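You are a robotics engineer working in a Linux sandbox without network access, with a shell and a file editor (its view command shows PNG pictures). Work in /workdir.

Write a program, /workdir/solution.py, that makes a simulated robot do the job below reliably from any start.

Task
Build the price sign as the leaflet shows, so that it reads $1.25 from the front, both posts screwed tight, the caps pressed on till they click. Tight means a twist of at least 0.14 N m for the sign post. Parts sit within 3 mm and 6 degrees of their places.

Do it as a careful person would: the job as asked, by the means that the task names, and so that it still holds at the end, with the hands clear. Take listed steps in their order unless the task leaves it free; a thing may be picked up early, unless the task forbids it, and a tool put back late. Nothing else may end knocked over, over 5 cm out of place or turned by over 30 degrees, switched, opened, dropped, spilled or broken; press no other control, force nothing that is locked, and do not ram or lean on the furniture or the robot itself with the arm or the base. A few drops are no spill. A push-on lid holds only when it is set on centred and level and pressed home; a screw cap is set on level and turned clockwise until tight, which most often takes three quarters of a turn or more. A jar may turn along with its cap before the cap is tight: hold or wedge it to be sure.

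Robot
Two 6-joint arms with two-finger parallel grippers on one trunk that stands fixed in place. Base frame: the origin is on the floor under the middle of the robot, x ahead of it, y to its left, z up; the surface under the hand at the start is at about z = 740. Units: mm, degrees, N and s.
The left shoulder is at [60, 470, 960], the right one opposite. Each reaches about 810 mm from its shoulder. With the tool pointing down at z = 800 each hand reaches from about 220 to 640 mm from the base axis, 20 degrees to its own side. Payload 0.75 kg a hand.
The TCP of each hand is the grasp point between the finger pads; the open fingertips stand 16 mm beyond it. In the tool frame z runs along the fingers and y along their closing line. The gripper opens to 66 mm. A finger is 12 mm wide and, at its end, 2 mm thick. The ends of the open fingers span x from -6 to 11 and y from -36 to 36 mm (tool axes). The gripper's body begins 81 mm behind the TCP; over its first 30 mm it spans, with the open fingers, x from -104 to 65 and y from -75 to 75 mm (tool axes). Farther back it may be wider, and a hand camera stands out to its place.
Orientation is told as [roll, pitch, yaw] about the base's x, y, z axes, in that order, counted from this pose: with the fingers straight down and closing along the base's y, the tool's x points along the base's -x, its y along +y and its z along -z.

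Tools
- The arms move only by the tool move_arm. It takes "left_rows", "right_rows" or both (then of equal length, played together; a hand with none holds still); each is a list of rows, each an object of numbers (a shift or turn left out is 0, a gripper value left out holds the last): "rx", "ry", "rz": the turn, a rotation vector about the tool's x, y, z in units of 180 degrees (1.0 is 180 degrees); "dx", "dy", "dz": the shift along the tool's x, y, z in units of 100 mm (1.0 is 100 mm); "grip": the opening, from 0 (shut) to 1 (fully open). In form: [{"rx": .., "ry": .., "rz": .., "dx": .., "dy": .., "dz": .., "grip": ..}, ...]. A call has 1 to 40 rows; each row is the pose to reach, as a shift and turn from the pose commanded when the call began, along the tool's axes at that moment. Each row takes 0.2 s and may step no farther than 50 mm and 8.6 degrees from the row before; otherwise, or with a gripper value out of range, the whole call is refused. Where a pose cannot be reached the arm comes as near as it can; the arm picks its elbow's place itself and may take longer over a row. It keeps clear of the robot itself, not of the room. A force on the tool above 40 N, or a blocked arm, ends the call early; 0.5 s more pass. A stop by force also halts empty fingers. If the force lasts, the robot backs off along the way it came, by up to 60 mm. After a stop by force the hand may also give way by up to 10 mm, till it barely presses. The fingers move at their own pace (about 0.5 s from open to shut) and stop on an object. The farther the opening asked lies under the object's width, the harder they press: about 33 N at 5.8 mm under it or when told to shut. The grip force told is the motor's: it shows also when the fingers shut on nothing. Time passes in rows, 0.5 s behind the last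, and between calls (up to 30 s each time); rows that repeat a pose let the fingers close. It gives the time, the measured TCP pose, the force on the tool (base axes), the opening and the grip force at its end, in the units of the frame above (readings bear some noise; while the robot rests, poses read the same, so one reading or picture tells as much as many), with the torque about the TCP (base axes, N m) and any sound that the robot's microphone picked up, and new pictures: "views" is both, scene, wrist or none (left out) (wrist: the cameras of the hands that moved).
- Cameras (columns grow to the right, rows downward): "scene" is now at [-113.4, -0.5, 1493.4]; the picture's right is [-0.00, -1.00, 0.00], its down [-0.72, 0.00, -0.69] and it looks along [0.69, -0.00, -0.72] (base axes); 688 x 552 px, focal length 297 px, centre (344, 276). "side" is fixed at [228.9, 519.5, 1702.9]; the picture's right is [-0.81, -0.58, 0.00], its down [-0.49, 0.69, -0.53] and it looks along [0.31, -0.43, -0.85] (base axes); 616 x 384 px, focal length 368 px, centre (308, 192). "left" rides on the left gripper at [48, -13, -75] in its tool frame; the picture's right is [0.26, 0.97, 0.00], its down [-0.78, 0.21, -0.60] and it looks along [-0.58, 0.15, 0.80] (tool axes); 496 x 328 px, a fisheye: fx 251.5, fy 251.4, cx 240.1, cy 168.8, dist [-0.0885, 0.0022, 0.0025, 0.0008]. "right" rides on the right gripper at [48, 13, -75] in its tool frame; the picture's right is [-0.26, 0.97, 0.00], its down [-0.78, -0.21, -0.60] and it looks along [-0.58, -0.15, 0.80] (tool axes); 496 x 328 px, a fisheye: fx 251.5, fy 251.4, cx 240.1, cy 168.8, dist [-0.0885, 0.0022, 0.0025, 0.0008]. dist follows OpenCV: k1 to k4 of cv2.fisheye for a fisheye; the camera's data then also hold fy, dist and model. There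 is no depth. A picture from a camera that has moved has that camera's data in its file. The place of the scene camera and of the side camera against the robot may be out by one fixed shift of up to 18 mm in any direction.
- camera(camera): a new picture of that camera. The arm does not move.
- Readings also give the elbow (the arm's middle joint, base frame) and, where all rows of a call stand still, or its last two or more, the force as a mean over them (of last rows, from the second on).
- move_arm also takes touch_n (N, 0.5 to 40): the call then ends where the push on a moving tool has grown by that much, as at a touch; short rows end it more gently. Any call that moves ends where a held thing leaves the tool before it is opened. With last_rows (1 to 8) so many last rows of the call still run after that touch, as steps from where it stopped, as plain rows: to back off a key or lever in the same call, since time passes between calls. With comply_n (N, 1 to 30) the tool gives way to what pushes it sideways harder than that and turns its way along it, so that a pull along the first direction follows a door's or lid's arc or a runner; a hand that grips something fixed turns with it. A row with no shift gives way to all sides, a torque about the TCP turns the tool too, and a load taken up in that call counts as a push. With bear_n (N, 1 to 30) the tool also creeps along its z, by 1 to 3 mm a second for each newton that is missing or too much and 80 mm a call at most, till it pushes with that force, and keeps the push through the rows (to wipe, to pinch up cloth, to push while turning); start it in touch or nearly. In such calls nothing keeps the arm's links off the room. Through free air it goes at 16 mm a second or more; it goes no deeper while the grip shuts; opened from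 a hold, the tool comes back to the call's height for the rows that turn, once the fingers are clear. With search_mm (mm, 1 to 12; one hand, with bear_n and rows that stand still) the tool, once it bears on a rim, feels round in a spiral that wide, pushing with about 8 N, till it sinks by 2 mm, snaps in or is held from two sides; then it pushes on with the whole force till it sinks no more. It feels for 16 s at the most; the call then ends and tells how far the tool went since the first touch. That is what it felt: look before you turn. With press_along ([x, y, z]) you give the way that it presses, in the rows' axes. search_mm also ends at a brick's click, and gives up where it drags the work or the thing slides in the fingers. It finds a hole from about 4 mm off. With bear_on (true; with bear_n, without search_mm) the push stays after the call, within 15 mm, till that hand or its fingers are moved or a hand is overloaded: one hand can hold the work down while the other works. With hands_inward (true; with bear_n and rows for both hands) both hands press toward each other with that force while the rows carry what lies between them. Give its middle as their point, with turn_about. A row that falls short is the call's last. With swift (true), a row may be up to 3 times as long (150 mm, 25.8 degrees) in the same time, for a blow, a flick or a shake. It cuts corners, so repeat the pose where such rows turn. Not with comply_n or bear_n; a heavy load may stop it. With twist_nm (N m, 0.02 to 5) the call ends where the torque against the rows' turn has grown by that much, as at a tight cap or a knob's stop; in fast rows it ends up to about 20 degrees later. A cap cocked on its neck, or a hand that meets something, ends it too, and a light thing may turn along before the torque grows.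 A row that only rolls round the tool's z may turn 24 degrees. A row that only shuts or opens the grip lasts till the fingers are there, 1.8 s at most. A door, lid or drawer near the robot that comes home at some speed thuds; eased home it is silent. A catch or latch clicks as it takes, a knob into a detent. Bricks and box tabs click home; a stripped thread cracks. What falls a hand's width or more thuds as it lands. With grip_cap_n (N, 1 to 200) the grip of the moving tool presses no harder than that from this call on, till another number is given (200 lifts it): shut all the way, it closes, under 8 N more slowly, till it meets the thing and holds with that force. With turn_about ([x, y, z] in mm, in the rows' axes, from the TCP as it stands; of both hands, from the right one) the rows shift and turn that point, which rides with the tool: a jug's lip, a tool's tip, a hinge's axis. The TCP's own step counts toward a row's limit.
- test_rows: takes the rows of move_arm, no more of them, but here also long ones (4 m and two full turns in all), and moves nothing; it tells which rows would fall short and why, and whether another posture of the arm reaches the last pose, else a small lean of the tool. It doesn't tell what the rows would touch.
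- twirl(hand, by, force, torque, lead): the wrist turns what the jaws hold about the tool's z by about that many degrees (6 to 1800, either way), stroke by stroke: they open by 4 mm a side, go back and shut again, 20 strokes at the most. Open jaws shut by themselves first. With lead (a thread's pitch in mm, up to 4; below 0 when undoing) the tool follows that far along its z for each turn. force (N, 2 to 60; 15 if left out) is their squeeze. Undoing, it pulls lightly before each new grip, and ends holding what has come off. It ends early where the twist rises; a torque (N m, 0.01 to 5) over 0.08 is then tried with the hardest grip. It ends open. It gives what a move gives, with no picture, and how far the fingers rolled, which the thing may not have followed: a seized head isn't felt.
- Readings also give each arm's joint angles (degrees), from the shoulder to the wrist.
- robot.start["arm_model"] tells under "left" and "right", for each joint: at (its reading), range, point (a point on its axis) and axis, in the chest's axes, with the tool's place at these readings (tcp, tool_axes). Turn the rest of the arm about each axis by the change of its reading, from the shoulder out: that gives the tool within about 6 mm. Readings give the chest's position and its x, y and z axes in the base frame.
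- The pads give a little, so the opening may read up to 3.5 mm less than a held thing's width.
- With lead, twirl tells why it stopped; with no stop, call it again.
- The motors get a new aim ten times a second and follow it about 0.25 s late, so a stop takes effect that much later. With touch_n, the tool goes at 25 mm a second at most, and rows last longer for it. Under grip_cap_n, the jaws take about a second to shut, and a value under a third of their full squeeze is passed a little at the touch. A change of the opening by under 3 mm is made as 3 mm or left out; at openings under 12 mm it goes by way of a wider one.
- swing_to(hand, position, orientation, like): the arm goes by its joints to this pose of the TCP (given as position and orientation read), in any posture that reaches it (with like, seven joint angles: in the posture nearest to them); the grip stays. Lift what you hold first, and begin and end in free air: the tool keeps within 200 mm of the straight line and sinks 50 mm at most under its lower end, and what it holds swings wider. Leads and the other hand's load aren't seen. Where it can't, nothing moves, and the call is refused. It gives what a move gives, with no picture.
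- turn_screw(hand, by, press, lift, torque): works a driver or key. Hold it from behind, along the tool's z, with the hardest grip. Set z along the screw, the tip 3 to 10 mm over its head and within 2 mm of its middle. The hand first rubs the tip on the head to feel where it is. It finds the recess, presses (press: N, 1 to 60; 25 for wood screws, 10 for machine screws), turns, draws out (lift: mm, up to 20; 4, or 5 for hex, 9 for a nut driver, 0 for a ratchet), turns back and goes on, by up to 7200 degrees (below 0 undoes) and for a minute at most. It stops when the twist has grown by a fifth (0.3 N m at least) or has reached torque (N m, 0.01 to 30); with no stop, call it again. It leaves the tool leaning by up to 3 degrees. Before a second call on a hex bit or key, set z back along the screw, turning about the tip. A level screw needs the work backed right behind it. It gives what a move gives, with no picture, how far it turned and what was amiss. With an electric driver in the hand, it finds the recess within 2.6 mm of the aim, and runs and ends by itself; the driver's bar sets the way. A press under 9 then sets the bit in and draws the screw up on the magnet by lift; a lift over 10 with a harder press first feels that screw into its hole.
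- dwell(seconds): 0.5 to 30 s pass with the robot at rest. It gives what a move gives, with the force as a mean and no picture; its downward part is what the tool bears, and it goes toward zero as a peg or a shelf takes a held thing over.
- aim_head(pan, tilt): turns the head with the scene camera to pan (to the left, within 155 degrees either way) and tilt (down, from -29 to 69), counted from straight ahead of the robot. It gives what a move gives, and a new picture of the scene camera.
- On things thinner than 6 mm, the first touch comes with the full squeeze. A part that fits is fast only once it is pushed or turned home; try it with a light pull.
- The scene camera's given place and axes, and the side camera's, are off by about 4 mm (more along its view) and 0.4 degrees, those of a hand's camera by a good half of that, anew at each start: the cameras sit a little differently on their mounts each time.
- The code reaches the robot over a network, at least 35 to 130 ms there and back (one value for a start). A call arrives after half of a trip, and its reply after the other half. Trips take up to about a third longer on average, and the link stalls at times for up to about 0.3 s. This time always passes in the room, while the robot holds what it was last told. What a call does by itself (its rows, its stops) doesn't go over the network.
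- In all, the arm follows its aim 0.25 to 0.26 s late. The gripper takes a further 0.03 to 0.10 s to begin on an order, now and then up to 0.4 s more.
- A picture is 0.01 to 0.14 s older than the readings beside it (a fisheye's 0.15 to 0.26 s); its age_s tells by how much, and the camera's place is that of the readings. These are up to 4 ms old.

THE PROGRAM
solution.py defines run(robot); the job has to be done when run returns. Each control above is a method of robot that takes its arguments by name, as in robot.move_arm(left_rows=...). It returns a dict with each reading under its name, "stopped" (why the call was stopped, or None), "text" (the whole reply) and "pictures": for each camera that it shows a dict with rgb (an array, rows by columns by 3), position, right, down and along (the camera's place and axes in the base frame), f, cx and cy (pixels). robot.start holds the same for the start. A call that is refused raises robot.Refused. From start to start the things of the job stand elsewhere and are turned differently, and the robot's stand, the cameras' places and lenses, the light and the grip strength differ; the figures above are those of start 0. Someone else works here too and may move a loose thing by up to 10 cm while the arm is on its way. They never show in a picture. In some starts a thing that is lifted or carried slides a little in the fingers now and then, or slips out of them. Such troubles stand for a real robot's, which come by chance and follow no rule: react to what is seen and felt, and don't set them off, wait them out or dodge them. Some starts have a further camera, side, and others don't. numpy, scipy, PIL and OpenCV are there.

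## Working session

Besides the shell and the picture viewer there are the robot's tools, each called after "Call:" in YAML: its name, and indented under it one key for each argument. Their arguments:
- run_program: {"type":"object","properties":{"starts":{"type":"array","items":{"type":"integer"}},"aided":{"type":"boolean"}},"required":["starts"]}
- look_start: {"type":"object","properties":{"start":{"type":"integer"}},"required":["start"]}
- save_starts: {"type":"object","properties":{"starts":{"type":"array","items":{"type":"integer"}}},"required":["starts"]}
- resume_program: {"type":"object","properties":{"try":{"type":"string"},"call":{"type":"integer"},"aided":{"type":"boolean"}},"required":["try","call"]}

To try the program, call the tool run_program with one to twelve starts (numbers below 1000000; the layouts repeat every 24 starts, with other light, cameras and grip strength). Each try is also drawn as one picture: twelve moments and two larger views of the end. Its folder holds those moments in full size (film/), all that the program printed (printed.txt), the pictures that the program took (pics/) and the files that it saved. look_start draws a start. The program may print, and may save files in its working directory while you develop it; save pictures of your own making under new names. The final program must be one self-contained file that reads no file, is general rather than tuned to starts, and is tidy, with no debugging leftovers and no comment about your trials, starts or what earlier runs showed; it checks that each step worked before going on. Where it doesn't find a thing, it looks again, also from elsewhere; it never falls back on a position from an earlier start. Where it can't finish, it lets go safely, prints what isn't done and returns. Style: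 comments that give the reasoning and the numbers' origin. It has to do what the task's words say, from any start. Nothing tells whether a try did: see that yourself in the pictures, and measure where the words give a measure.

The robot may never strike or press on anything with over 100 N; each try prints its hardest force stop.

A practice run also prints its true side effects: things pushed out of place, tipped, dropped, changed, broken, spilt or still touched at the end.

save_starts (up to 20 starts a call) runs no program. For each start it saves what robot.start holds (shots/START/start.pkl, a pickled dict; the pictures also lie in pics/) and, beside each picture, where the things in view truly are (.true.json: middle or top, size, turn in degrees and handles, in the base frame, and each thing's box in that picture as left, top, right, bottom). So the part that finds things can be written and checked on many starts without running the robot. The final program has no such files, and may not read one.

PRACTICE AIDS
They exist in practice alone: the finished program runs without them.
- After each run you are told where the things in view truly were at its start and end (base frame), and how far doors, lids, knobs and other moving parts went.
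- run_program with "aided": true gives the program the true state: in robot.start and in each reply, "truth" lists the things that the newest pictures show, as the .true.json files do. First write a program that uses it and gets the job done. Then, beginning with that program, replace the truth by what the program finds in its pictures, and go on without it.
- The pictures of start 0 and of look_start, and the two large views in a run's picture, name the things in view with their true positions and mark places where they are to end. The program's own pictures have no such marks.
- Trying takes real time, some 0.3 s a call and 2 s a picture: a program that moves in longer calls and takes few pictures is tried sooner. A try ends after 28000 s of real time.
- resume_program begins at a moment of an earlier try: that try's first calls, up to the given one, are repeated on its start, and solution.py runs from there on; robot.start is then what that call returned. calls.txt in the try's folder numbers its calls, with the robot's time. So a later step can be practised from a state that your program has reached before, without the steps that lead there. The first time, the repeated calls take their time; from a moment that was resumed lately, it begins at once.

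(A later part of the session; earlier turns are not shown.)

```bash
cd /workdir; ls; wc -l src/*.py
```

```text
bundle.pkl
bundle.py
bundle2.py
dev.py
ex1.py
ex2.py
ex3.py
ex4.py
ex5.py
ex6.py
ex7.py
exlib.py
lay.py
looks13.pkl
mk.py
mock.py
mounts.pkl
mv13.pkl
pics
refine.py
runs
shots
solution.py
src
start0
t1.py
t10.py
t11.py
t12.py
t13.py
t14.py
t15.py
t16.py
t17.py
t18.py
t19.py
t2.py
t20.py
t21.py
t22.py
t23.py
t24.py
t25.py
t26.py
t3.py
t4.py
t5.py
t6.py
t7.py
t8.py
t9.py
tile.py
v
views.pkl
zoom.py
   162 src/a_geom.py
   166 src/b_shapes.py
   182 src/c_view.py
    58 src/d_hand.py
    79 src/e_parts.py
    77 src/explib.py
   139 src/f_belief.py
   208 src/g_arm.py
   165 src/h_room.py
   217 src/i_finding.py
   262 src/j_handling.py
   210 src/k_site.py
   104 src/l_fitting.py
   115 src/m_build.py
    84 src/rec.py
  2228 total
```

```bash
cd /workdir; cat src/a_geom.py src/b_shapes.py src/c_view.py
```

```text
import itertools

import cv2
import numpy as np
from scipy.spatial import ConvexHull, cKDTree
from scipy.spatial.transform import Rotation

# ---------------------------------------------------------------------------
# Poses and the arms' kinematics. Lengths are mm, angles degrees, poses 4 x 4.
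# ---------------------------------------------------------------------------

HANDS = ("left", "right")
OTHER = {"left": "right", "right": "left"}
TABLE = 740.0
DOWN = np.diag([-1.0, 1.0, -1.0])  # the tool's axes at orientation [0, 0, 0]
UP = np.array([0.0, 0.0, 1.0])

# Link lengths: robot.start["arm_model"] turned back to zero readings.
SHOULDER = {"left": np.array([60.0, 470.0, 960.0]), "right": np.array([60.0, -470.0, 960.0])}
ROLL_SIGN = {"left": -1.0, "right": 1.0}
UPPER_ARM = np.array([59.6, 0.0, 300.0])
FOREARM = 300.0
WRIST_TO_TCP = 199.8


def rot_x(a):
    c, s = np.cos(np.radians(a)), np.sin(np.radians(a))
    return np.array([[1, 0, 0], [0, c, -s], [0, s, c]])


def rot_y(a):
    c, s = np.cos(np.radians(a)), np.sin(np.radians(a))
    return np.array([[c, 0, s], [0, 1, 0], [-s, 0, c]])


def rot_z(a):
    c, s = np.cos(np.radians(a)), np.sin(np.radians(a))
    return np.array([[c, -s, 0], [s, c, 0], [0, 0, 1]])


def turn(vector):
    return cv2.Rodrigues(np.radians(np.asarray(vector, float)))[0]


def turn_of(R):
    skew = np.array([R[2, 1] - R[1, 2], R[0, 2] - R[2, 0], R[1, 0] - R[0, 1]]) / 2
    sine, cosine = np.linalg.norm(skew), (np.trace(R) - 1) / 2
    if cosine < -0.9:
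        return Rotation.from_matrix(R).as_rotvec(degrees=True)
    return np.degrees(skew * (np.arctan2(sine, cosine) / sine if sine > 1e-9 else 1.0))


def pose(p=(0, 0, 0), R=None):
    T = np.eye(4)
    T[:3, 3] = p
    if R is not None:
        T[:3, :3] = R
    return T


def nudge(x):
    """The pose of a shift x[:3] and a turn x[3:]."""
    return pose(x[:3], turn(x[3:]))


def gap(A, B):
    """Shift and turn from A to B, in A's axes."""
    D = inverse(A) @ B
    return np.r_[D[:3, 3], turn_of(D[:3, :3])]


def inverse(T):
    return pose(-T[:3, :3].T @ T[:3, 3], T[:3, :3].T)


def carry(T, points):
    return np.asarray(points, float) @ T[:3, :3].T + T[:3, 3]


def shifted(T, by):
    return pose(T[:3, 3] + by, T[:3, :3])


def between(A, B, share):
    return A @ nudge(gap(A, B) * share)


def standing(x, y, yaw=0.0, z=TABLE):
    return pose((x, y, z), rot_z(yaw))


def yaw_of(T):
    return np.degrees(np.arctan2(T[1, 0], T[0, 0]))


def lean_of(T):
    return np.degrees(np.arccos(np.clip(T[2, 2], -1, 1)))


def wrap(angle, period=360.0):
    return (angle + period / 2) % period - period / 2


def unit(v):
    v = np.asarray(v, float)
    return v / np.maximum(np.linalg.norm(v, axis=-1, keepdims=True), 1e-12)


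def length(v):
    return np.linalg.norm(v, axis=-1)


def tool_axes(yaw=0.0, pitch=0.0):
    """Fingers down and turned by yaw, then tipped about their closing line to point along yaw."""
    return rot_z(yaw) @ rot_y(-pitch) @ DOWN


def links(hand, q):
    """The poses of the upper arm, the forearm and the tool at the six joint angles q."""
    s = ROLL_SIGN[hand]
    upper = pose(SHOULDER[hand], rot_z(s * q[0]) @ rot_y(q[1]))
    fore = upper @ pose(UPPER_ARM, rot_y(q[2]) @ rot_z(s * q[3]))
    return upper, fore, fore @ pose(UP * FOREARM, rot_y(q[4]) @ rot_z(s * q[5])) @ pose(UP * WRIST_TO_TCP)


def forward(hand, q):
    return links(hand, q)[2]


def jacobian(hand, q):
    """The tool's shift and turn, in its own axes, for a degree of each joint."""
    s, (upper, fore, tool) = ROLL_SIGN[hand], links(hand, q)
    wrist = carry(fore, UP * FOREARM)
    axes = np.array([s * UP, upper[:3, 1], upper[:3, 1], s * fore[:3, 2], fore[:3, 1], s * tool[:3, 2]])
    levers = tool[:3, 3] - np.array([upper[:3, 3], upper[:3, 3], fore[:3, 3], wrist, wrist, wrist])
    return np.c_[np.radians(np.cross(axes, levers)) @ tool[:3, :3], axes @ tool[:3, :3]].T


def joints(hand, T):
    """Joint angles for a tool pose (elbow up, wrist bent down), or None beyond reach."""
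    s = ROLL_SIGN[hand]
    w = T[:3, 3] - T[:3, 2] * WRIST_TO_TCP - SHOULDER[hand]
    upper, crank = length(UPPER_ARM), np.arctan2(UPPER_ARM[0], UPPER_ARM[2])
    cosine = (w @ w - upper ** 2 - FOREARM ** 2) / (2 * upper * FOREARM)
    if abs(cosine) >= 1:
        return None
    bend = np.arccos(cosine)
    swing = np.degrees(np.arctan2(w[1], w[0]))
    shoulder = np.degrees(np.arctan2(np.hypot(w[0], w[1]), w[2]) - crank
                          - np.arctan2(FOREARM * np.sin(bend), upper + FOREARM * cosine))
    elbow = np.degrees(bend + crank)
    M = (rot_z(swing) @ rot_y(shoulder + elbow)).T @ T[:3, :3]
    return np.array([s * swing, shoulder, elbow, s * np.degrees(np.arctan2(M[1, 2], M[0, 2])),
                     np.degrees(np.arccos(np.clip(M[2, 2], -1, 1))),
                     s * np.degrees(np.arctan2(M[2, 1], -M[2, 0]))])


def read_pose(reply, hand):
    R = Rotation.from_euler("xyz", reply[hand + "_orientation"], degrees=True).as_matrix() @ DOWN
    return pose(reply[hand + "_position"], R)


# ---------------------------------------------------------------------------
# Shapes: the edges that a thing shows and the solids with which it hides others.
# ---------------------------------------------------------------------------

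BLUE, YELLOW, RED, DARK, WHITE, CHROME, SLATE = range(7)
EDGE_STEP = 2.0


class Shape:
    """Edge samples (point, tangent, the normals of the two faces, stuff, is a hole's rim),
    upright round bodies, whose outline depends on the viewpoint, and the solids that hide and collide."""

    def __init__(self):
        self.edges = np.zeros((0, 14))
        self.rounds = np.zeros((0, 7))  # x, y, radius, z, the normal's radial and z part, stuff
        self.hulls = []
        self.drums = []
        self.skin = np.zeros((0, 3))  # points on the solids

    def _add(self, points, tangents, first, second, stuff, hole=False):
        n = len(points)
        parts = [np.broadcast_to(v, (n, 3)) for v in (points, tangents, first, second)]
        self.edges = np.vstack([self.edges, np.hstack(parts + [np.tile([stuff, hole], (n, 1))])])

    def line(self, a, b, first, second, stuff, hole=False):
        a, b = np.array(a, float), np.array(b, float)
        n = max(1, int(length(b - a) / EDGE_STEP) - 1)
        shares = (np.arange(n) + 1) / (n + 1)
        self._add(a + shares[:, None] * (b - a), unit(b - a), unit(first), unit(second), stuff, hole)

    def rim(self, x, y, z, radius, facing, stuff, hole=False):
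        a = np.linspace(0, 2 * np.pi, max(16, int(2 * np.pi * radius / EDGE_STEP)), endpoint=False)
        out = np.c_[np.cos(a), np.sin(a), 0 * a]
        self._add(out * radius + (x, y, z), np.cross(UP, out), UP * facing, -out if hole else out, stuff, hole)

    def box(self, low, high, stuff):
        corners, axes = np.array([low, high], float), np.eye(3)
        for i, j, k in ((0, 1, 2), (1, 2, 0), (2, 0, 1)):
            for u, v in itertools.product((0, 1), repeat=2):
                ends = corners.copy()
                ends[:, j], ends[:, k] = corners[u, j], corners[v, k]
                self.line(*ends, axes[j] * (2 * u - 1), axes[k] * (2 * v - 1), stuff)
        return self.block(*corners.T)

    def block(self, xs, ys, zs, step=6.0):
        return self.solid(list(itertools.product(xs, ys, zs)), step)

    def solid(self, corners, step=6.0):
        hull = ConvexHull(corners)
        self.hulls.append(np.unique(hull.equations.round(6), axis=0))
        pairs = {tuple(sorted(pair)) for face in hull.simplices for pair in itertools.combinations(face, 2)}
        for a, b in hull.points[np.array(sorted(pairs))]:
            self._cover(np.linspace(a, b, int(length(b - a) / step) + 2))
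        return self

    def pillar(self, x, y, radius, low, high):
        self.drums.append((x, y, radius, low, high))
        self._cover([(x + radius * np.cos(a), y + radius * np.sin(a), z) for a in np.arange(12) * np.pi / 6
                     for z in np.linspace(low, high, int((high - low) / 8) + 2)])
        return self

    def _cover(self, points):
        self.skin = np.unique(np.vstack([self.skin, points]).round(3), axis=0)
        self.low, self.high = self.skin.min(0), self.skin.max(0)

    def slot(self, x, y, z, long, wide, stuff):
        """Only its long sides: the chamfered ends seem to move with the light."""
        for s in (-1, 1):
            self.line((x - long / 2, y + s * wide / 2, z), (x + long / 2, y + s * wide / 2, z),
                      UP, (0, -s, 0), stuff, True)

    def lathe(self, x, y, profile, stuff):
        """A smooth round surface through the (radius, z) points of profile, listed upward."""
        profile = np.array(profile, float)
        along = unit(np.gradient(profile, axis=0))
        n = len(profile)
        self.rounds = np.vstack([self.rounds, np.c_[np.tile([x, y], (n, 1)), profile, along[:, 1], -along[:, 0],
                                                    np.full(n, stuff)]])

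    def drum(self, x, y, radius, low, high, stuff):
        heights = np.linspace(low, high, max(4, int((high - low) / EDGE_STEP) + 1))[1:-1]
        self.lathe(x, y, [(radius, z) for z in heights], stuff)
        self.rim(x, y, low, radius, -1, stuff)
        self.rim(x, y, high, radius, 1, stuff)
        return self.pillar(x, y, radius, low, high)

    def plate(self, outline, thick, stuff):
        """A card standing in the x-z plane; outline runs anticlockwise seen from the front (-y)."""
        points = np.array([(x, 0, z) for x, z in outline], float)
        half = np.array([0, thick / 2, 0])
        for a, b in zip(points, np.roll(points, -1, axis=0)):
            out = np.array([b[2] - a[2], 0, a[0] - b[0]])
            for s in (-1, 1):
                self.line(a + s * half, b + s * half, (0, s, 0), out, stuff)
        return self

    def seen_from(self, eye):
        """Edges facing the eye: points, tangents, outward directions, stuff, kind (0 outline, 1 crease, 2 hole)."""
        P, T, A, B = (self.edges[:, i:i + 3] for i in (0, 3, 6, 9))
        sight = unit(eye - P)
        a, b = np.sum(A * sight, 1), np.sum(B * sight, 1)
        hole = self.edges[:, 13] > 0
        keep = np.where(hole, a > 0.15, np.maximum(a, b) > 0.02)
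        kind = np.where(hole, 2, np.minimum(a, b) > 0.02)
        # Across a crease or a hole's rim "outward" points from the first face to the second.
        out = np.where((kind == 0)[:, None], A + B, B - A * (kind == 1)[:, None])
        found = [np.c_[P, T, out, self.edges[:, 12], kind][keep]]
        x, y, radius, z, radial, rising, stuff = self.rounds.T
        far, bearing = np.hypot(eye[0] - x, eye[1] - y), np.arctan2(eye[1] - y, eye[0] - x)
        cosine = (radial * radius + rising * (z - eye[2])) / np.maximum(radial * far, 1e-6)
        for s in (-1, 1):
            angle = bearing + s * np.arccos(np.clip(cosine, -1, 1))
            P = np.c_[x + radius * np.cos(angle), y + radius * np.sin(angle), z]
            N = np.c_[radial * np.cos(angle), radial * np.sin(angle), rising]
            found.append(np.c_[P, unit(np.cross(N, eye - P)), N, stuff, 0 * z][np.abs(cosine) < 1])
        return np.vstack(found)

    def hides(self, eye, points, grow):
        """Which of the points lie behind or in a solid that is grown by so many mm."""
        ray = points - eye
        ray = np.where(np.abs(ray) < 1e-9, 1e-9, ray)
        hidden = np.zeros(len(points), bool)
        for faces in self.hulls:
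            rate = ray @ faces[:, :3].T
            t = (grow - faces[:, :3] @ eye - faces[:, 3]) / np.where(rate == 0, 1e-12, rate)
            enter, leave = np.where(rate < 0, t, -np.inf).max(1), np.where(rate < 0, np.inf, t).min(1)
            hidden |= (enter < np.minimum(leave, 1)) & (leave > 0)
        for x, y, radius, low, high in self.drums:
            offset = eye[:2] - (x, y)
            a, b = np.sum(ray[:, :2] ** 2, 1), ray[:, :2] @ offset
            square = b * b - a * (offset @ offset - (radius + grow) ** 2)
            root = np.sqrt(np.maximum(square, 0))
            t = np.stack([(low - grow - eye[2]) / ray[:, 2], (high + grow - eye[2]) / ray[:, 2]])
            enter, leave = np.maximum(t.min(0), (-b - root) / a), np.minimum(t.max(0), (-b + root) / a)
            hidden |= (square > 0) & (enter < np.minimum(leave, 1)) & (leave > 0)
        return hidden

    def distance(self, points, far):
        """A lower bound of the points' least distance from the solids, at most far."""
        points = points[np.all((points > self.low - far) & (points < self.high + far), 1)]
        if not len(points):
            return far
        found = [(points @ faces[:, :3].T + faces[:, 3]).max(1).min() for faces in self.hulls]
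        for x, y, radius, low, high in self.drums:
            found.append(np.maximum(length(points[:, :2] - (x, y)) - radius,
                                    np.abs(points[:, 2] - (low + high) / 2) - (high - low) / 2).min())
        return min(far, *found)


def clearance(ours, theirs, far):
    """The least distance, at most far, between two lists of (shape, pose)."""
    if not ours or not theirs:
        return far
    centres = np.array([carry(T, (shape.low + shape.high) / 2) for shape, T in theirs])
    radii = np.array([length(shape.high - shape.low) / 2 for shape, _ in theirs])
    for shape, T in ours:
        back = inverse(T)
        outside = np.maximum(np.maximum(shape.low - carry(back, centres), carry(back, centres) - shape.high), 0)
        for i in np.flatnonzero(length(outside) - radii < far):
            other, there = theirs[i][0], back @ theirs[i][1]
            far = min(shape.distance(carry(there, other.skin), far), other.distance(carry(inverse(there), shape.skin), far))
            if far <= 0:
                return far
    return far


# ---------------------------------------------------------------------------
# Pictures, and fitting shapes to the edges in them.
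# ---------------------------------------------------------------------------

GAMMA = 2.2


def ramp(value, low, high):
    return np.clip((value - low) / (high - low), 0.0, 1.0)


def traits(rgb):
    """For each stuff a number that is high on it; ratios, so that the light's strength drops out."""
    r, g, b = rgb[..., 0], rgb[..., 1], rgb[..., 2]
    blue = (b - r) / (b + r + 20)
    dark = -np.log((r + g + b) / 3 + 12)
    return np.stack([blue, (np.minimum(r, g) - b) / (g + b + 20), (r - np.maximum(g, b)) / (r + g + 20),
                     dark, np.log(np.minimum(r, b) + 12), 0 * r, blue + 0.3 * dark], -1)


class View:
    """One picture with its lens."""

    def __init__(self, picture):
        self.rgb = np.asarray(picture["rgb"], np.float32)
        self.height, self.width = self.rgb.shape[:2]
        # The lens blurs light, not pixel values, so edges lie true only with the gamma taken out.
        self.light = cv2.GaussianBlur(self.rgb ** GAMMA, (0, 0), 0.6)
        self.f = np.array([picture["f"], picture.get("fy", picture["f"])])
        self.dist = picture.get("dist")
        self.centre = np.array([picture["cx"], picture["cy"]]) - (0.5 if self.dist is None else 0.0)
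        u, _, v = np.linalg.svd(np.array([picture["right"], picture["down"], picture["along"]], float).T)
        self.given = pose(picture["position"], u @ v)
        self.likeness = None
        self.usable = np.zeros((self.height, self.width), bool)
        self.usable[3:-3, 3:-3] = True
        if self.dist is not None:
            rows, columns = np.mgrid[:self.height, :self.width]
            self.usable &= np.hypot(columns - self.centre[0], rows - self.centre[1]) < 245  # the image circle

    def _bent(self, angle):
        return angle * np.polyval(np.r_[self.dist[::-1], 1.0], angle * angle)

    def project(self, P):
        if self.dist is None:
            return P[..., :2] / np.maximum(P[..., 2:], 1e-3) * self.f + self.centre
        radius = np.maximum(length(P[..., :2]), 1e-9)
        angle = np.minimum(np.arctan2(radius, P[..., 2]), 1.5)
        return P[..., :2] * (self._bent(angle) / radius)[..., None] * self.f + self.centre

    def rays(self, pixels):
        d = (np.asarray(pixels, float) - self.centre) / self.f
        if self.dist is None:
            return unit(np.concatenate([d, np.ones_like(d[..., :1])], -1))
        angles = np.linspace(0, 1.5, 600)
        angle = np.interp(length(d), self._bent(angles), angles)[..., None]
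        return np.concatenate([unit(d) * np.sin(angle), np.cos(angle)], -1)

    def sees(self, pixels):
        u, v = np.round(pixels).astype(int).T
        inside = (u >= 0) & (u < self.width) & (v >= 0) & (v < self.height)
        return inside & self.usable[np.clip(v, 0, self.height - 1), np.clip(u, 0, self.width - 1)]

    def sample(self, image, pixels):
        pixels = pixels.astype(np.float32)
        return cv2.remap(image, pixels[..., 0], pixels[..., 1], cv2.INTER_LINEAR, borderMode=cv2.BORDER_REPLICATE)


class Outline:
    """The edge samples of one shape as a view should show them, and the edges found across each."""

    def __init__(self, view, shape, place, hiders=(), spacing=3.0):
        """place and the hiders' places are poses in the camera's frame."""
        self.view = view
        found = shape.seen_from(inverse(place)[:3, 3])
        P = carry(place, found[:, :3])
        pixels = view.project(P)
        keep = (P[:, 2] > 5) & view.sees(pixels)
        for other, where in ((shape, place), *hiders):
            back = inverse(where)
            keep[keep] = ~other.hides(back[:3, 3], carry(back, P[keep]), -0.25 if other is shape else 0.4)
        along = view.project(P + found[:, 3:6] @ place[:3, :3].T * 0.1) - pixels
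        keep &= length(along) * 10 * length(P) / view.f[0] > 0.2  # an edge seen end-on has no direction
        # One sample to a cell, as close neighbours tell the same.
        index = np.flatnonzero(keep)
        index = index[np.argsort(found[index, 10], kind="stable")]
        cells = np.floor(pixels[index] / spacing).astype(int)
        index = index[np.unique(cells[:, 0] * 4096 + cells[:, 1], return_index=True)[1]]
        found, P, self.pixels, along = found[index], P[index], pixels[index], unit(along[index])
        normal = np.c_[along[:, 1], -along[:, 0]]
        outward = view.project(P + found[:, 6:9] @ place[:3, :3].T * 0.1) - self.pixels
        self.normal = normal * np.where(np.sum(normal * outward, 1) < 0, -1, 1)[:, None]
        self.points, self.stuff, self.kind = found[:, :3], found[:, 9].astype(int), found[:, 10].astype(int)
        # Pixels along the normal for each mm and degree that the shape moves in its own axes.
        slope = np.stack([np.sum((view.project(P + axis * 0.1) - self.pixels) * self.normal, 1) * 10
                          for axis in place[:3, :3].T], 1)
        self.slope = np.c_[slope, np.radians(np.cross(self.points, slope))]

    def search(self, reach):
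        """For each sample the four likeliest edges within reach pixels: offsets and weights."""
        n, view = len(self.pixels), self.view
        self.offsets, self.weights = np.zeros((n, 4)), np.zeros((n, 4))
        if not n:
            return self
        steps = np.arange(-reach - 2.5, reach + 2.6, 0.5)
        line = self.pixels[:, None] + steps[None, :, None] * self.normal[:, None]
        side = (self.normal[:, ::-1] * (1, -1))[:, None]
        light = sum(view.sample(view.light, line + k * side) for k in (-1.2, 0, 1.2)) / 3
        rise, colour = length(light[:, 2:] - light[:, :-2]), light ** (1 / GAMMA)
        before, middle, after = rise[:, 2:-4], rise[:, 3:-3], rise[:, 4:-2]
        inner, outer = colour[:, 1:-7], colour[:, 7:-1]
        contrast = length(colour[:, 5:-3] - colour[:, 3:-5]) / np.sqrt(3)
        curve = np.minimum(before - 2 * middle + after, -1e-6)
        offsets = steps[4:-4] + np.clip((before - after) / (4 * curve), -0.25, 0.25)
        weights = ramp(contrast / np.sqrt((inner + outer).mean(2) / 2 + 25), 0.12, 0.7)
        weights *= (middle >= before) & (middle > after) & view.sees(line[:, 4:-4].reshape(-1, 2)).reshape(n, -1)
        weights *= self._agreement(inner, outer)
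        best = np.argsort(-weights, axis=1)[:, :4]
        self.offsets, self.weights = np.take_along_axis(offsets, best, 1), np.take_along_axis(weights, best, 1)
        return self

    def found(self):
        """The share of the samples that lie on an edge; creases, which the light may hide, count less."""
        counts = np.where(self.kind == 0, 1.0, 0.2)
        hit = ramp((self.weights * (np.abs(self.offsets) < 1.0)).max(1), 0.05, 0.25)
        return float(hit @ counts / max(counts.sum(), 1.0))

    def _agreement(self, inner, outer):
        """How well the colours on both sides of an edge suit the sample's stuff and kind."""
        stuff, kind = self.stuff[:, None], self.kind[:, None]
        inside, outside = traits(inner), traits(outer)
        own_in, own_out = (np.take_along_axis(t, stuff[..., None], 2)[..., 0] for t in (inside, outside))
        # Per stuff: the trait's value from which it is that stuff, and its drop at a clear outline.
        start = np.array([0.0, 0.25, 0.22, -5.0, 4.0, -9.0, -1.75])[stuff]
        width = np.array([0.12, 0.15, 0.12, 0.35, 0.4, 1.0, 0.12])[stuff]
        drop = np.array([0.12, 0.15, 0.12, 0.25, 0.2, 1.0, 0.1])[stuff]
        is_in, is_out = ramp(own_in, start, start + width), ramp(own_out, start, start + width)
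        outline = np.where(stuff == CHROME, 0.7, is_in * (0.15 + 0.85 * ramp(own_in - own_out, 0.2 * drop, drop)))
        crease = 0.5 * is_in * is_out
        hole = is_in * ramp(outside[..., DARK] - inside[..., DARK], 0.05, 0.25)
        return np.choose(kind, [outline, crease, hole])


CLUTTER = 0.08  # the weight of "no edge of mine is here"
EDGE_NOISE = 0.9  # pixels; about twice an edge's scatter, as neighbouring samples err alike


def edge_likelihood(offsets, weights, moved, sigma):
    return weights * np.exp(-0.5 * ((offsets - moved[..., None]) / sigma) ** 2)


def settle(slope, offsets, weights, mean, spread, start, sigmas, noise):
    """Expectation-maximisation: the step x, drawn from (mean, spread), that puts the samples on edges.
    Gives x, its covariance and a score."""
    x, prior = start, np.linalg.inv(spread)
    for sigma in sigmas:
        like = edge_likelihood(offsets, weights, slope @ x, sigma)
        share = like / (CLUTTER + like.sum(1, keepdims=True)) / max(noise, sigma) ** 2
        firmness = prior + (slope * share.sum(1)[:, None]).T @ slope
        x = np.linalg.solve(firmness, prior @ mean + slope.T @ (share * offsets).sum(1))
    like = edge_likelihood(offsets, weights, slope @ x, sigmas[-1])
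    # Neighbouring samples are not independent, so the evidence is counted at a third.
    score = np.log1p(like.sum(1) / CLUTTER).sum() / 3 - 0.5 * (x - mean) @ prior @ (x - mean)
    return x, np.linalg.inv(firmness), score


def best_start(slope, offsets, weights, mean, spread, noise, tries=2500):
    """The best of many random steps from the prior, each of the most promising ones settled first."""
    rng = np.random.default_rng(0)
    steps = rng.standard_normal((tries, len(spread))) * rng.uniform(0.3, 1.3, (tries, 1))
    root = np.linalg.cholesky(spread)
    steps[0] = np.linalg.solve(root, -mean)
    penalty = 0.5 * np.sum(steps ** 2, 1)
    steps = mean + steps @ root.T
    few = rng.permutation(len(slope))[:160]
    like = edge_likelihood(offsets[few], weights[few], steps @ slope[few].T, 2.5).sum(2)
    scores = np.log1p(like / CLUTTER).sum(1) / 3 - penalty
    results = [settle(slope, offsets, weights, mean, spread, steps[i], (3, 2.5, 2, 1.5, 1.2, 1, 0.8, 0.8), noise)
               for i in {0, *np.argsort(-scores)[:12]}]
    return max(results, key=lambda result: result[2])[0]
```

```bash
cd /workdir; cat src/d_hand.py src/e_parts.py
```

```text
# ---------------------------------------------------------------------------
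# The gripper. A finger's points are (x, distance from its pad, z) in the tool's frame,
# triangulated from the hand cameras' pictures at several openings.
# ---------------------------------------------------------------------------

MOUNT = {"left": pose((48.0, -13.0, -75.0), rot_z(75.15) @ rot_x(-36.64)),
         "right": pose((48.0, 13.0, -75.0), rot_z(104.85) @ rot_x(-36.64))}
FULL_OPENING = 66.0
# Straight stretches of a finger's outline: from, to, outward direction.
FINGER_LINES = (((9.22, 3.52, 13.99), (17.89, 21.85, -28.78), (0.5, 0.7, 0.5)),
                ((9.57, 0.11, 16.99), (-0.41, 0.0, 16.71), (0.0, -1.0, 0.5)),
                ((-0.95, 0.0, 17.12), (-13.9, 3.59, -18.5), (-0.5, -1.0, 0.0)),
                ((-15.59, 4.06, -23.38), (-24.9, 6.68, -49.33), (-0.5, -1.0, 0.0)))
FINGER_BLADE = ((9.6, 0, 17), (-0.6, 0, 17), (9, 2.3, 17), (-0.6, 2.3, 17), (20, 26, -38), (-20, 26, -38),
                (21, 4, -40), (-33, 8, -72), (21, 6, -72), (21, 27, -72), (-33, 27, -72))
FINGER_KNUCKLE = [(20 + 9.5 * np.cos(a), y, -51 + 9.5 * np.sin(a)) for a in np.arange(10) * np.pi / 5 for y in (5, 26)]


def finger_shape(side):
    shape, mirror = Shape(), np.array([1.0, side, 1.0])
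    for a, b, out in FINGER_LINES:
        to_eye = unit(MOUNT["left"][:3, 3] * (1, 0, 1) - a)
        shape.line(a * mirror, b * mirror, (0.3 * unit(out) + to_eye) * mirror, (0.3 * unit(out) - to_eye) * mirror,
                   DARK)
    return shape


FINGER_OUTLINE = {side: finger_shape(side) for side in (-1, 1)}
FINGER_SOLID = {side: Shape().solid(np.array(FINGER_BLADE) * (1, side, 1), 8).solid(
    np.array(FINGER_KNUCKLE) * (1, side, 1), 12) for side in (-1, 1)}
# Behind the fingers: their bar, the motor, the bracket that stands out, and the wrist.
PALM_SOLID = (Shape().block((-25, 22), (-75, 75), (-111, -77), 12).block((-40, 20), (-20, 20), (-140, -85), 20)
              .block((-107, -40), (-26, 26), (-133, -92), 14).block((-32, 32), (-32, 32), (-228, -140), 20))
LENS_SOLID = Shape().block((-17, 17), (-17, 17), (-20, 8), 12)
UPPER_ARM_SOLID = Shape().block((-35, 35), (-45, 45), (-30, 330), 30).block((0, 90), (-50, 50), (265, 335), 30)
FOREARM_SOLID = Shape().block((-28, 28), (-36, 36), (0, FOREARM + 20), 20)


def finger_solids(tool, opening):
    return [(FINGER_SOLID[side], tool @ pose((0, side * opening / 2, 0))) for side in (-1, 1)]


def hand_solids(hand, tool, opening):
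    return finger_solids(tool, opening) + [(PALM_SOLID, tool), (LENS_SOLID, tool @ pose(MOUNT[hand][:3, 3]))]


def mask_fingers(view, mount, opening):
    """Takes the camera's own fingers, with a margin of about 3 pixels, out of the usable picture."""
    rows, columns = np.mgrid[0:view.height:2, 0:view.width:2]
    far = view.rays(np.c_[columns.ravel(), rows.ravel()] + 0.5) * 500
    hidden = np.zeros(len(far), bool)
    for shape, place in finger_solids(inverse(mount), opening):
        back = inverse(place)
        hidden |= shape.hides(back[:3, 3], carry(back, far), 0.3)
    hidden = cv2.dilate(hidden.reshape(rows.shape).astype(np.uint8), np.ones((3, 3), np.uint8))
    view.usable &= np.kron(hidden, np.ones((2, 2), np.uint8))[:view.height, :view.width] == 0


# ---------------------------------------------------------------------------
# The kit, measured from close pictures. A part's origin is the middle of its underside;
# x runs to the right of someone who reads the sign, y to its back, z up.
# ---------------------------------------------------------------------------

BASE_TOP = 15.0
STUD_X, STUD_Y, STUD_TOP = 112.0, 7.5, 30.0
FOOT_SLOT_Y = -32.5
POST_FOOT, POST_SHOULDER, POST_TOP = 40.0, 114.0, 146.0
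TILE_HEIGHT, TILE_THICK = 72.0, 6.0
SLOT_X = (-74.0, -33.0, 0.0, 33.0, 74.0)
PRICE = "$1.25"
ROUND = ("post", "cap")
RACK_PLACES = {(x, 0.0, 4.0): 20.0 if x == 78 else 36.0 for x in (-78.0, -26.0, 26.0, 78.0)}
RACK_PLACES.update({(x, 65.0, 36.0): 36.0 for x in (-52.0, 0.0, 52.0)})


def base_shape():
    shape = Shape().box((-131.7, -47.2, 0), (131.7, 47.2, BASE_TOP - 0.4), BLUE)  # less its rounded edges
    shape.slot(0, FOOT_SLOT_Y, BASE_TOP, 42.5, 6.3, BLUE)
    for x in (-STUD_X, STUD_X):
        shape.drum(x, STUD_Y, 3.6, BASE_TOP, STUD_TOP - 1, CHROME)
    return shape


def rail_shape(height, bore, slots):
    shape = Shape().box((-98, -10.95, 0), (98, 10.95, height - 0.3), DARK)
    for side in (-1, 1):
        shape.drum(side * STUD_X, 0, 12, 0, height, DARK).rim(side * STUD_X, 0, height, bore, 1, DARK, True)
        shape.block((side * 90, side * 108), (-8, 8), (0, height + 0.3))
    for x, long, wide in slots:
        shape.slot(x, 0, height, long, wide, DARK)
    return shape


def tile_shape(wide):
    return Shape().box((-wide / 2, -TILE_THICK / 2, 0), (wide / 2, TILE_THICK / 2, TILE_HEIGHT), YELLOW)


def cap_shape():
    dome = [(10 * np.cos(a), 12 + 10 * np.sin(a)) for a in np.radians(np.arange(0, 91, 7.5))]
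    shape = Shape()
    shape.lathe(0, 0, [(10, z) for z in (1.5, 4, 6.5, 9)] + dome, RED)
    shape.rim(0, 0, 0, 10, -1, RED)
    return shape.pillar(0, 0, 10, 0, 12).pillar(0, 0, 7, 12, 19)


def card_shape(top, tabs, tab_wide, tab_high, stuff):
    """top is the outline from the lower right corner round to the lower left one."""
    outline = list(top)
    shape = Shape().solid([(x, y, z) for x, z in top for y in (-2, 2)])
    for x in tabs:
        left, right = x - tab_wide / 2, x + tab_wide / 2
        outline += [(left, tab_high), (left, 0), (right, 0), (right, tab_high)]
        shape.block((left, right), (-2, 2), (0, tab_high))
    return shape.plate(outline, 4, stuff)


def mirrored(half):
    return list(half) + [(-x, z) for x, z in half[::-1] if x]


SHAPES = {
    "base": base_shape(),
    "post": Shape().drum(0, 0, 13, 0, POST_FOOT, CHROME).drum(0, 0, 6.5, POST_FOOT, POST_SHOULDER, CHROME)
    .drum(0, 0, 3.95, POST_SHOULDER, POST_TOP, CHROME),
    "tile rail": rail_shape(20, 7.2, [(x, 37 if x else 21, 8.2) for x in SLOT_X]),
    "grooved rail": rail_shape(22, 4.65, [(x, 31, 6.0) for x in (-49, 49)]),
    "tile": tile_shape(36),
    "point tile": tile_shape(20),
    "cap": cap_shape(),
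    "header card": card_shape(mirrored([(95, 11)] + [(x, 81 - 14 * (x / 95) ** 2) for x in (95, 76, 57, 38, 19, 0)]),
                              (-50, 50), 31.5, 11, RED),
    "foot card": card_shape(mirrored([(42.2, 11), (45, 13.8), (45, 42.2), (42.2, 45)]), (0,), 41, 11, WHITE),
    "rack": Shape().box((-110, -17.7, 0), (110, 17.7, 17.2), SLATE).box((-110, 47.3, 0), (110, 82.7, 49), SLATE),
    "stand": Shape().box((-85.4, -37, 0), (85.4, 37, 14.7), SLATE),
}
```

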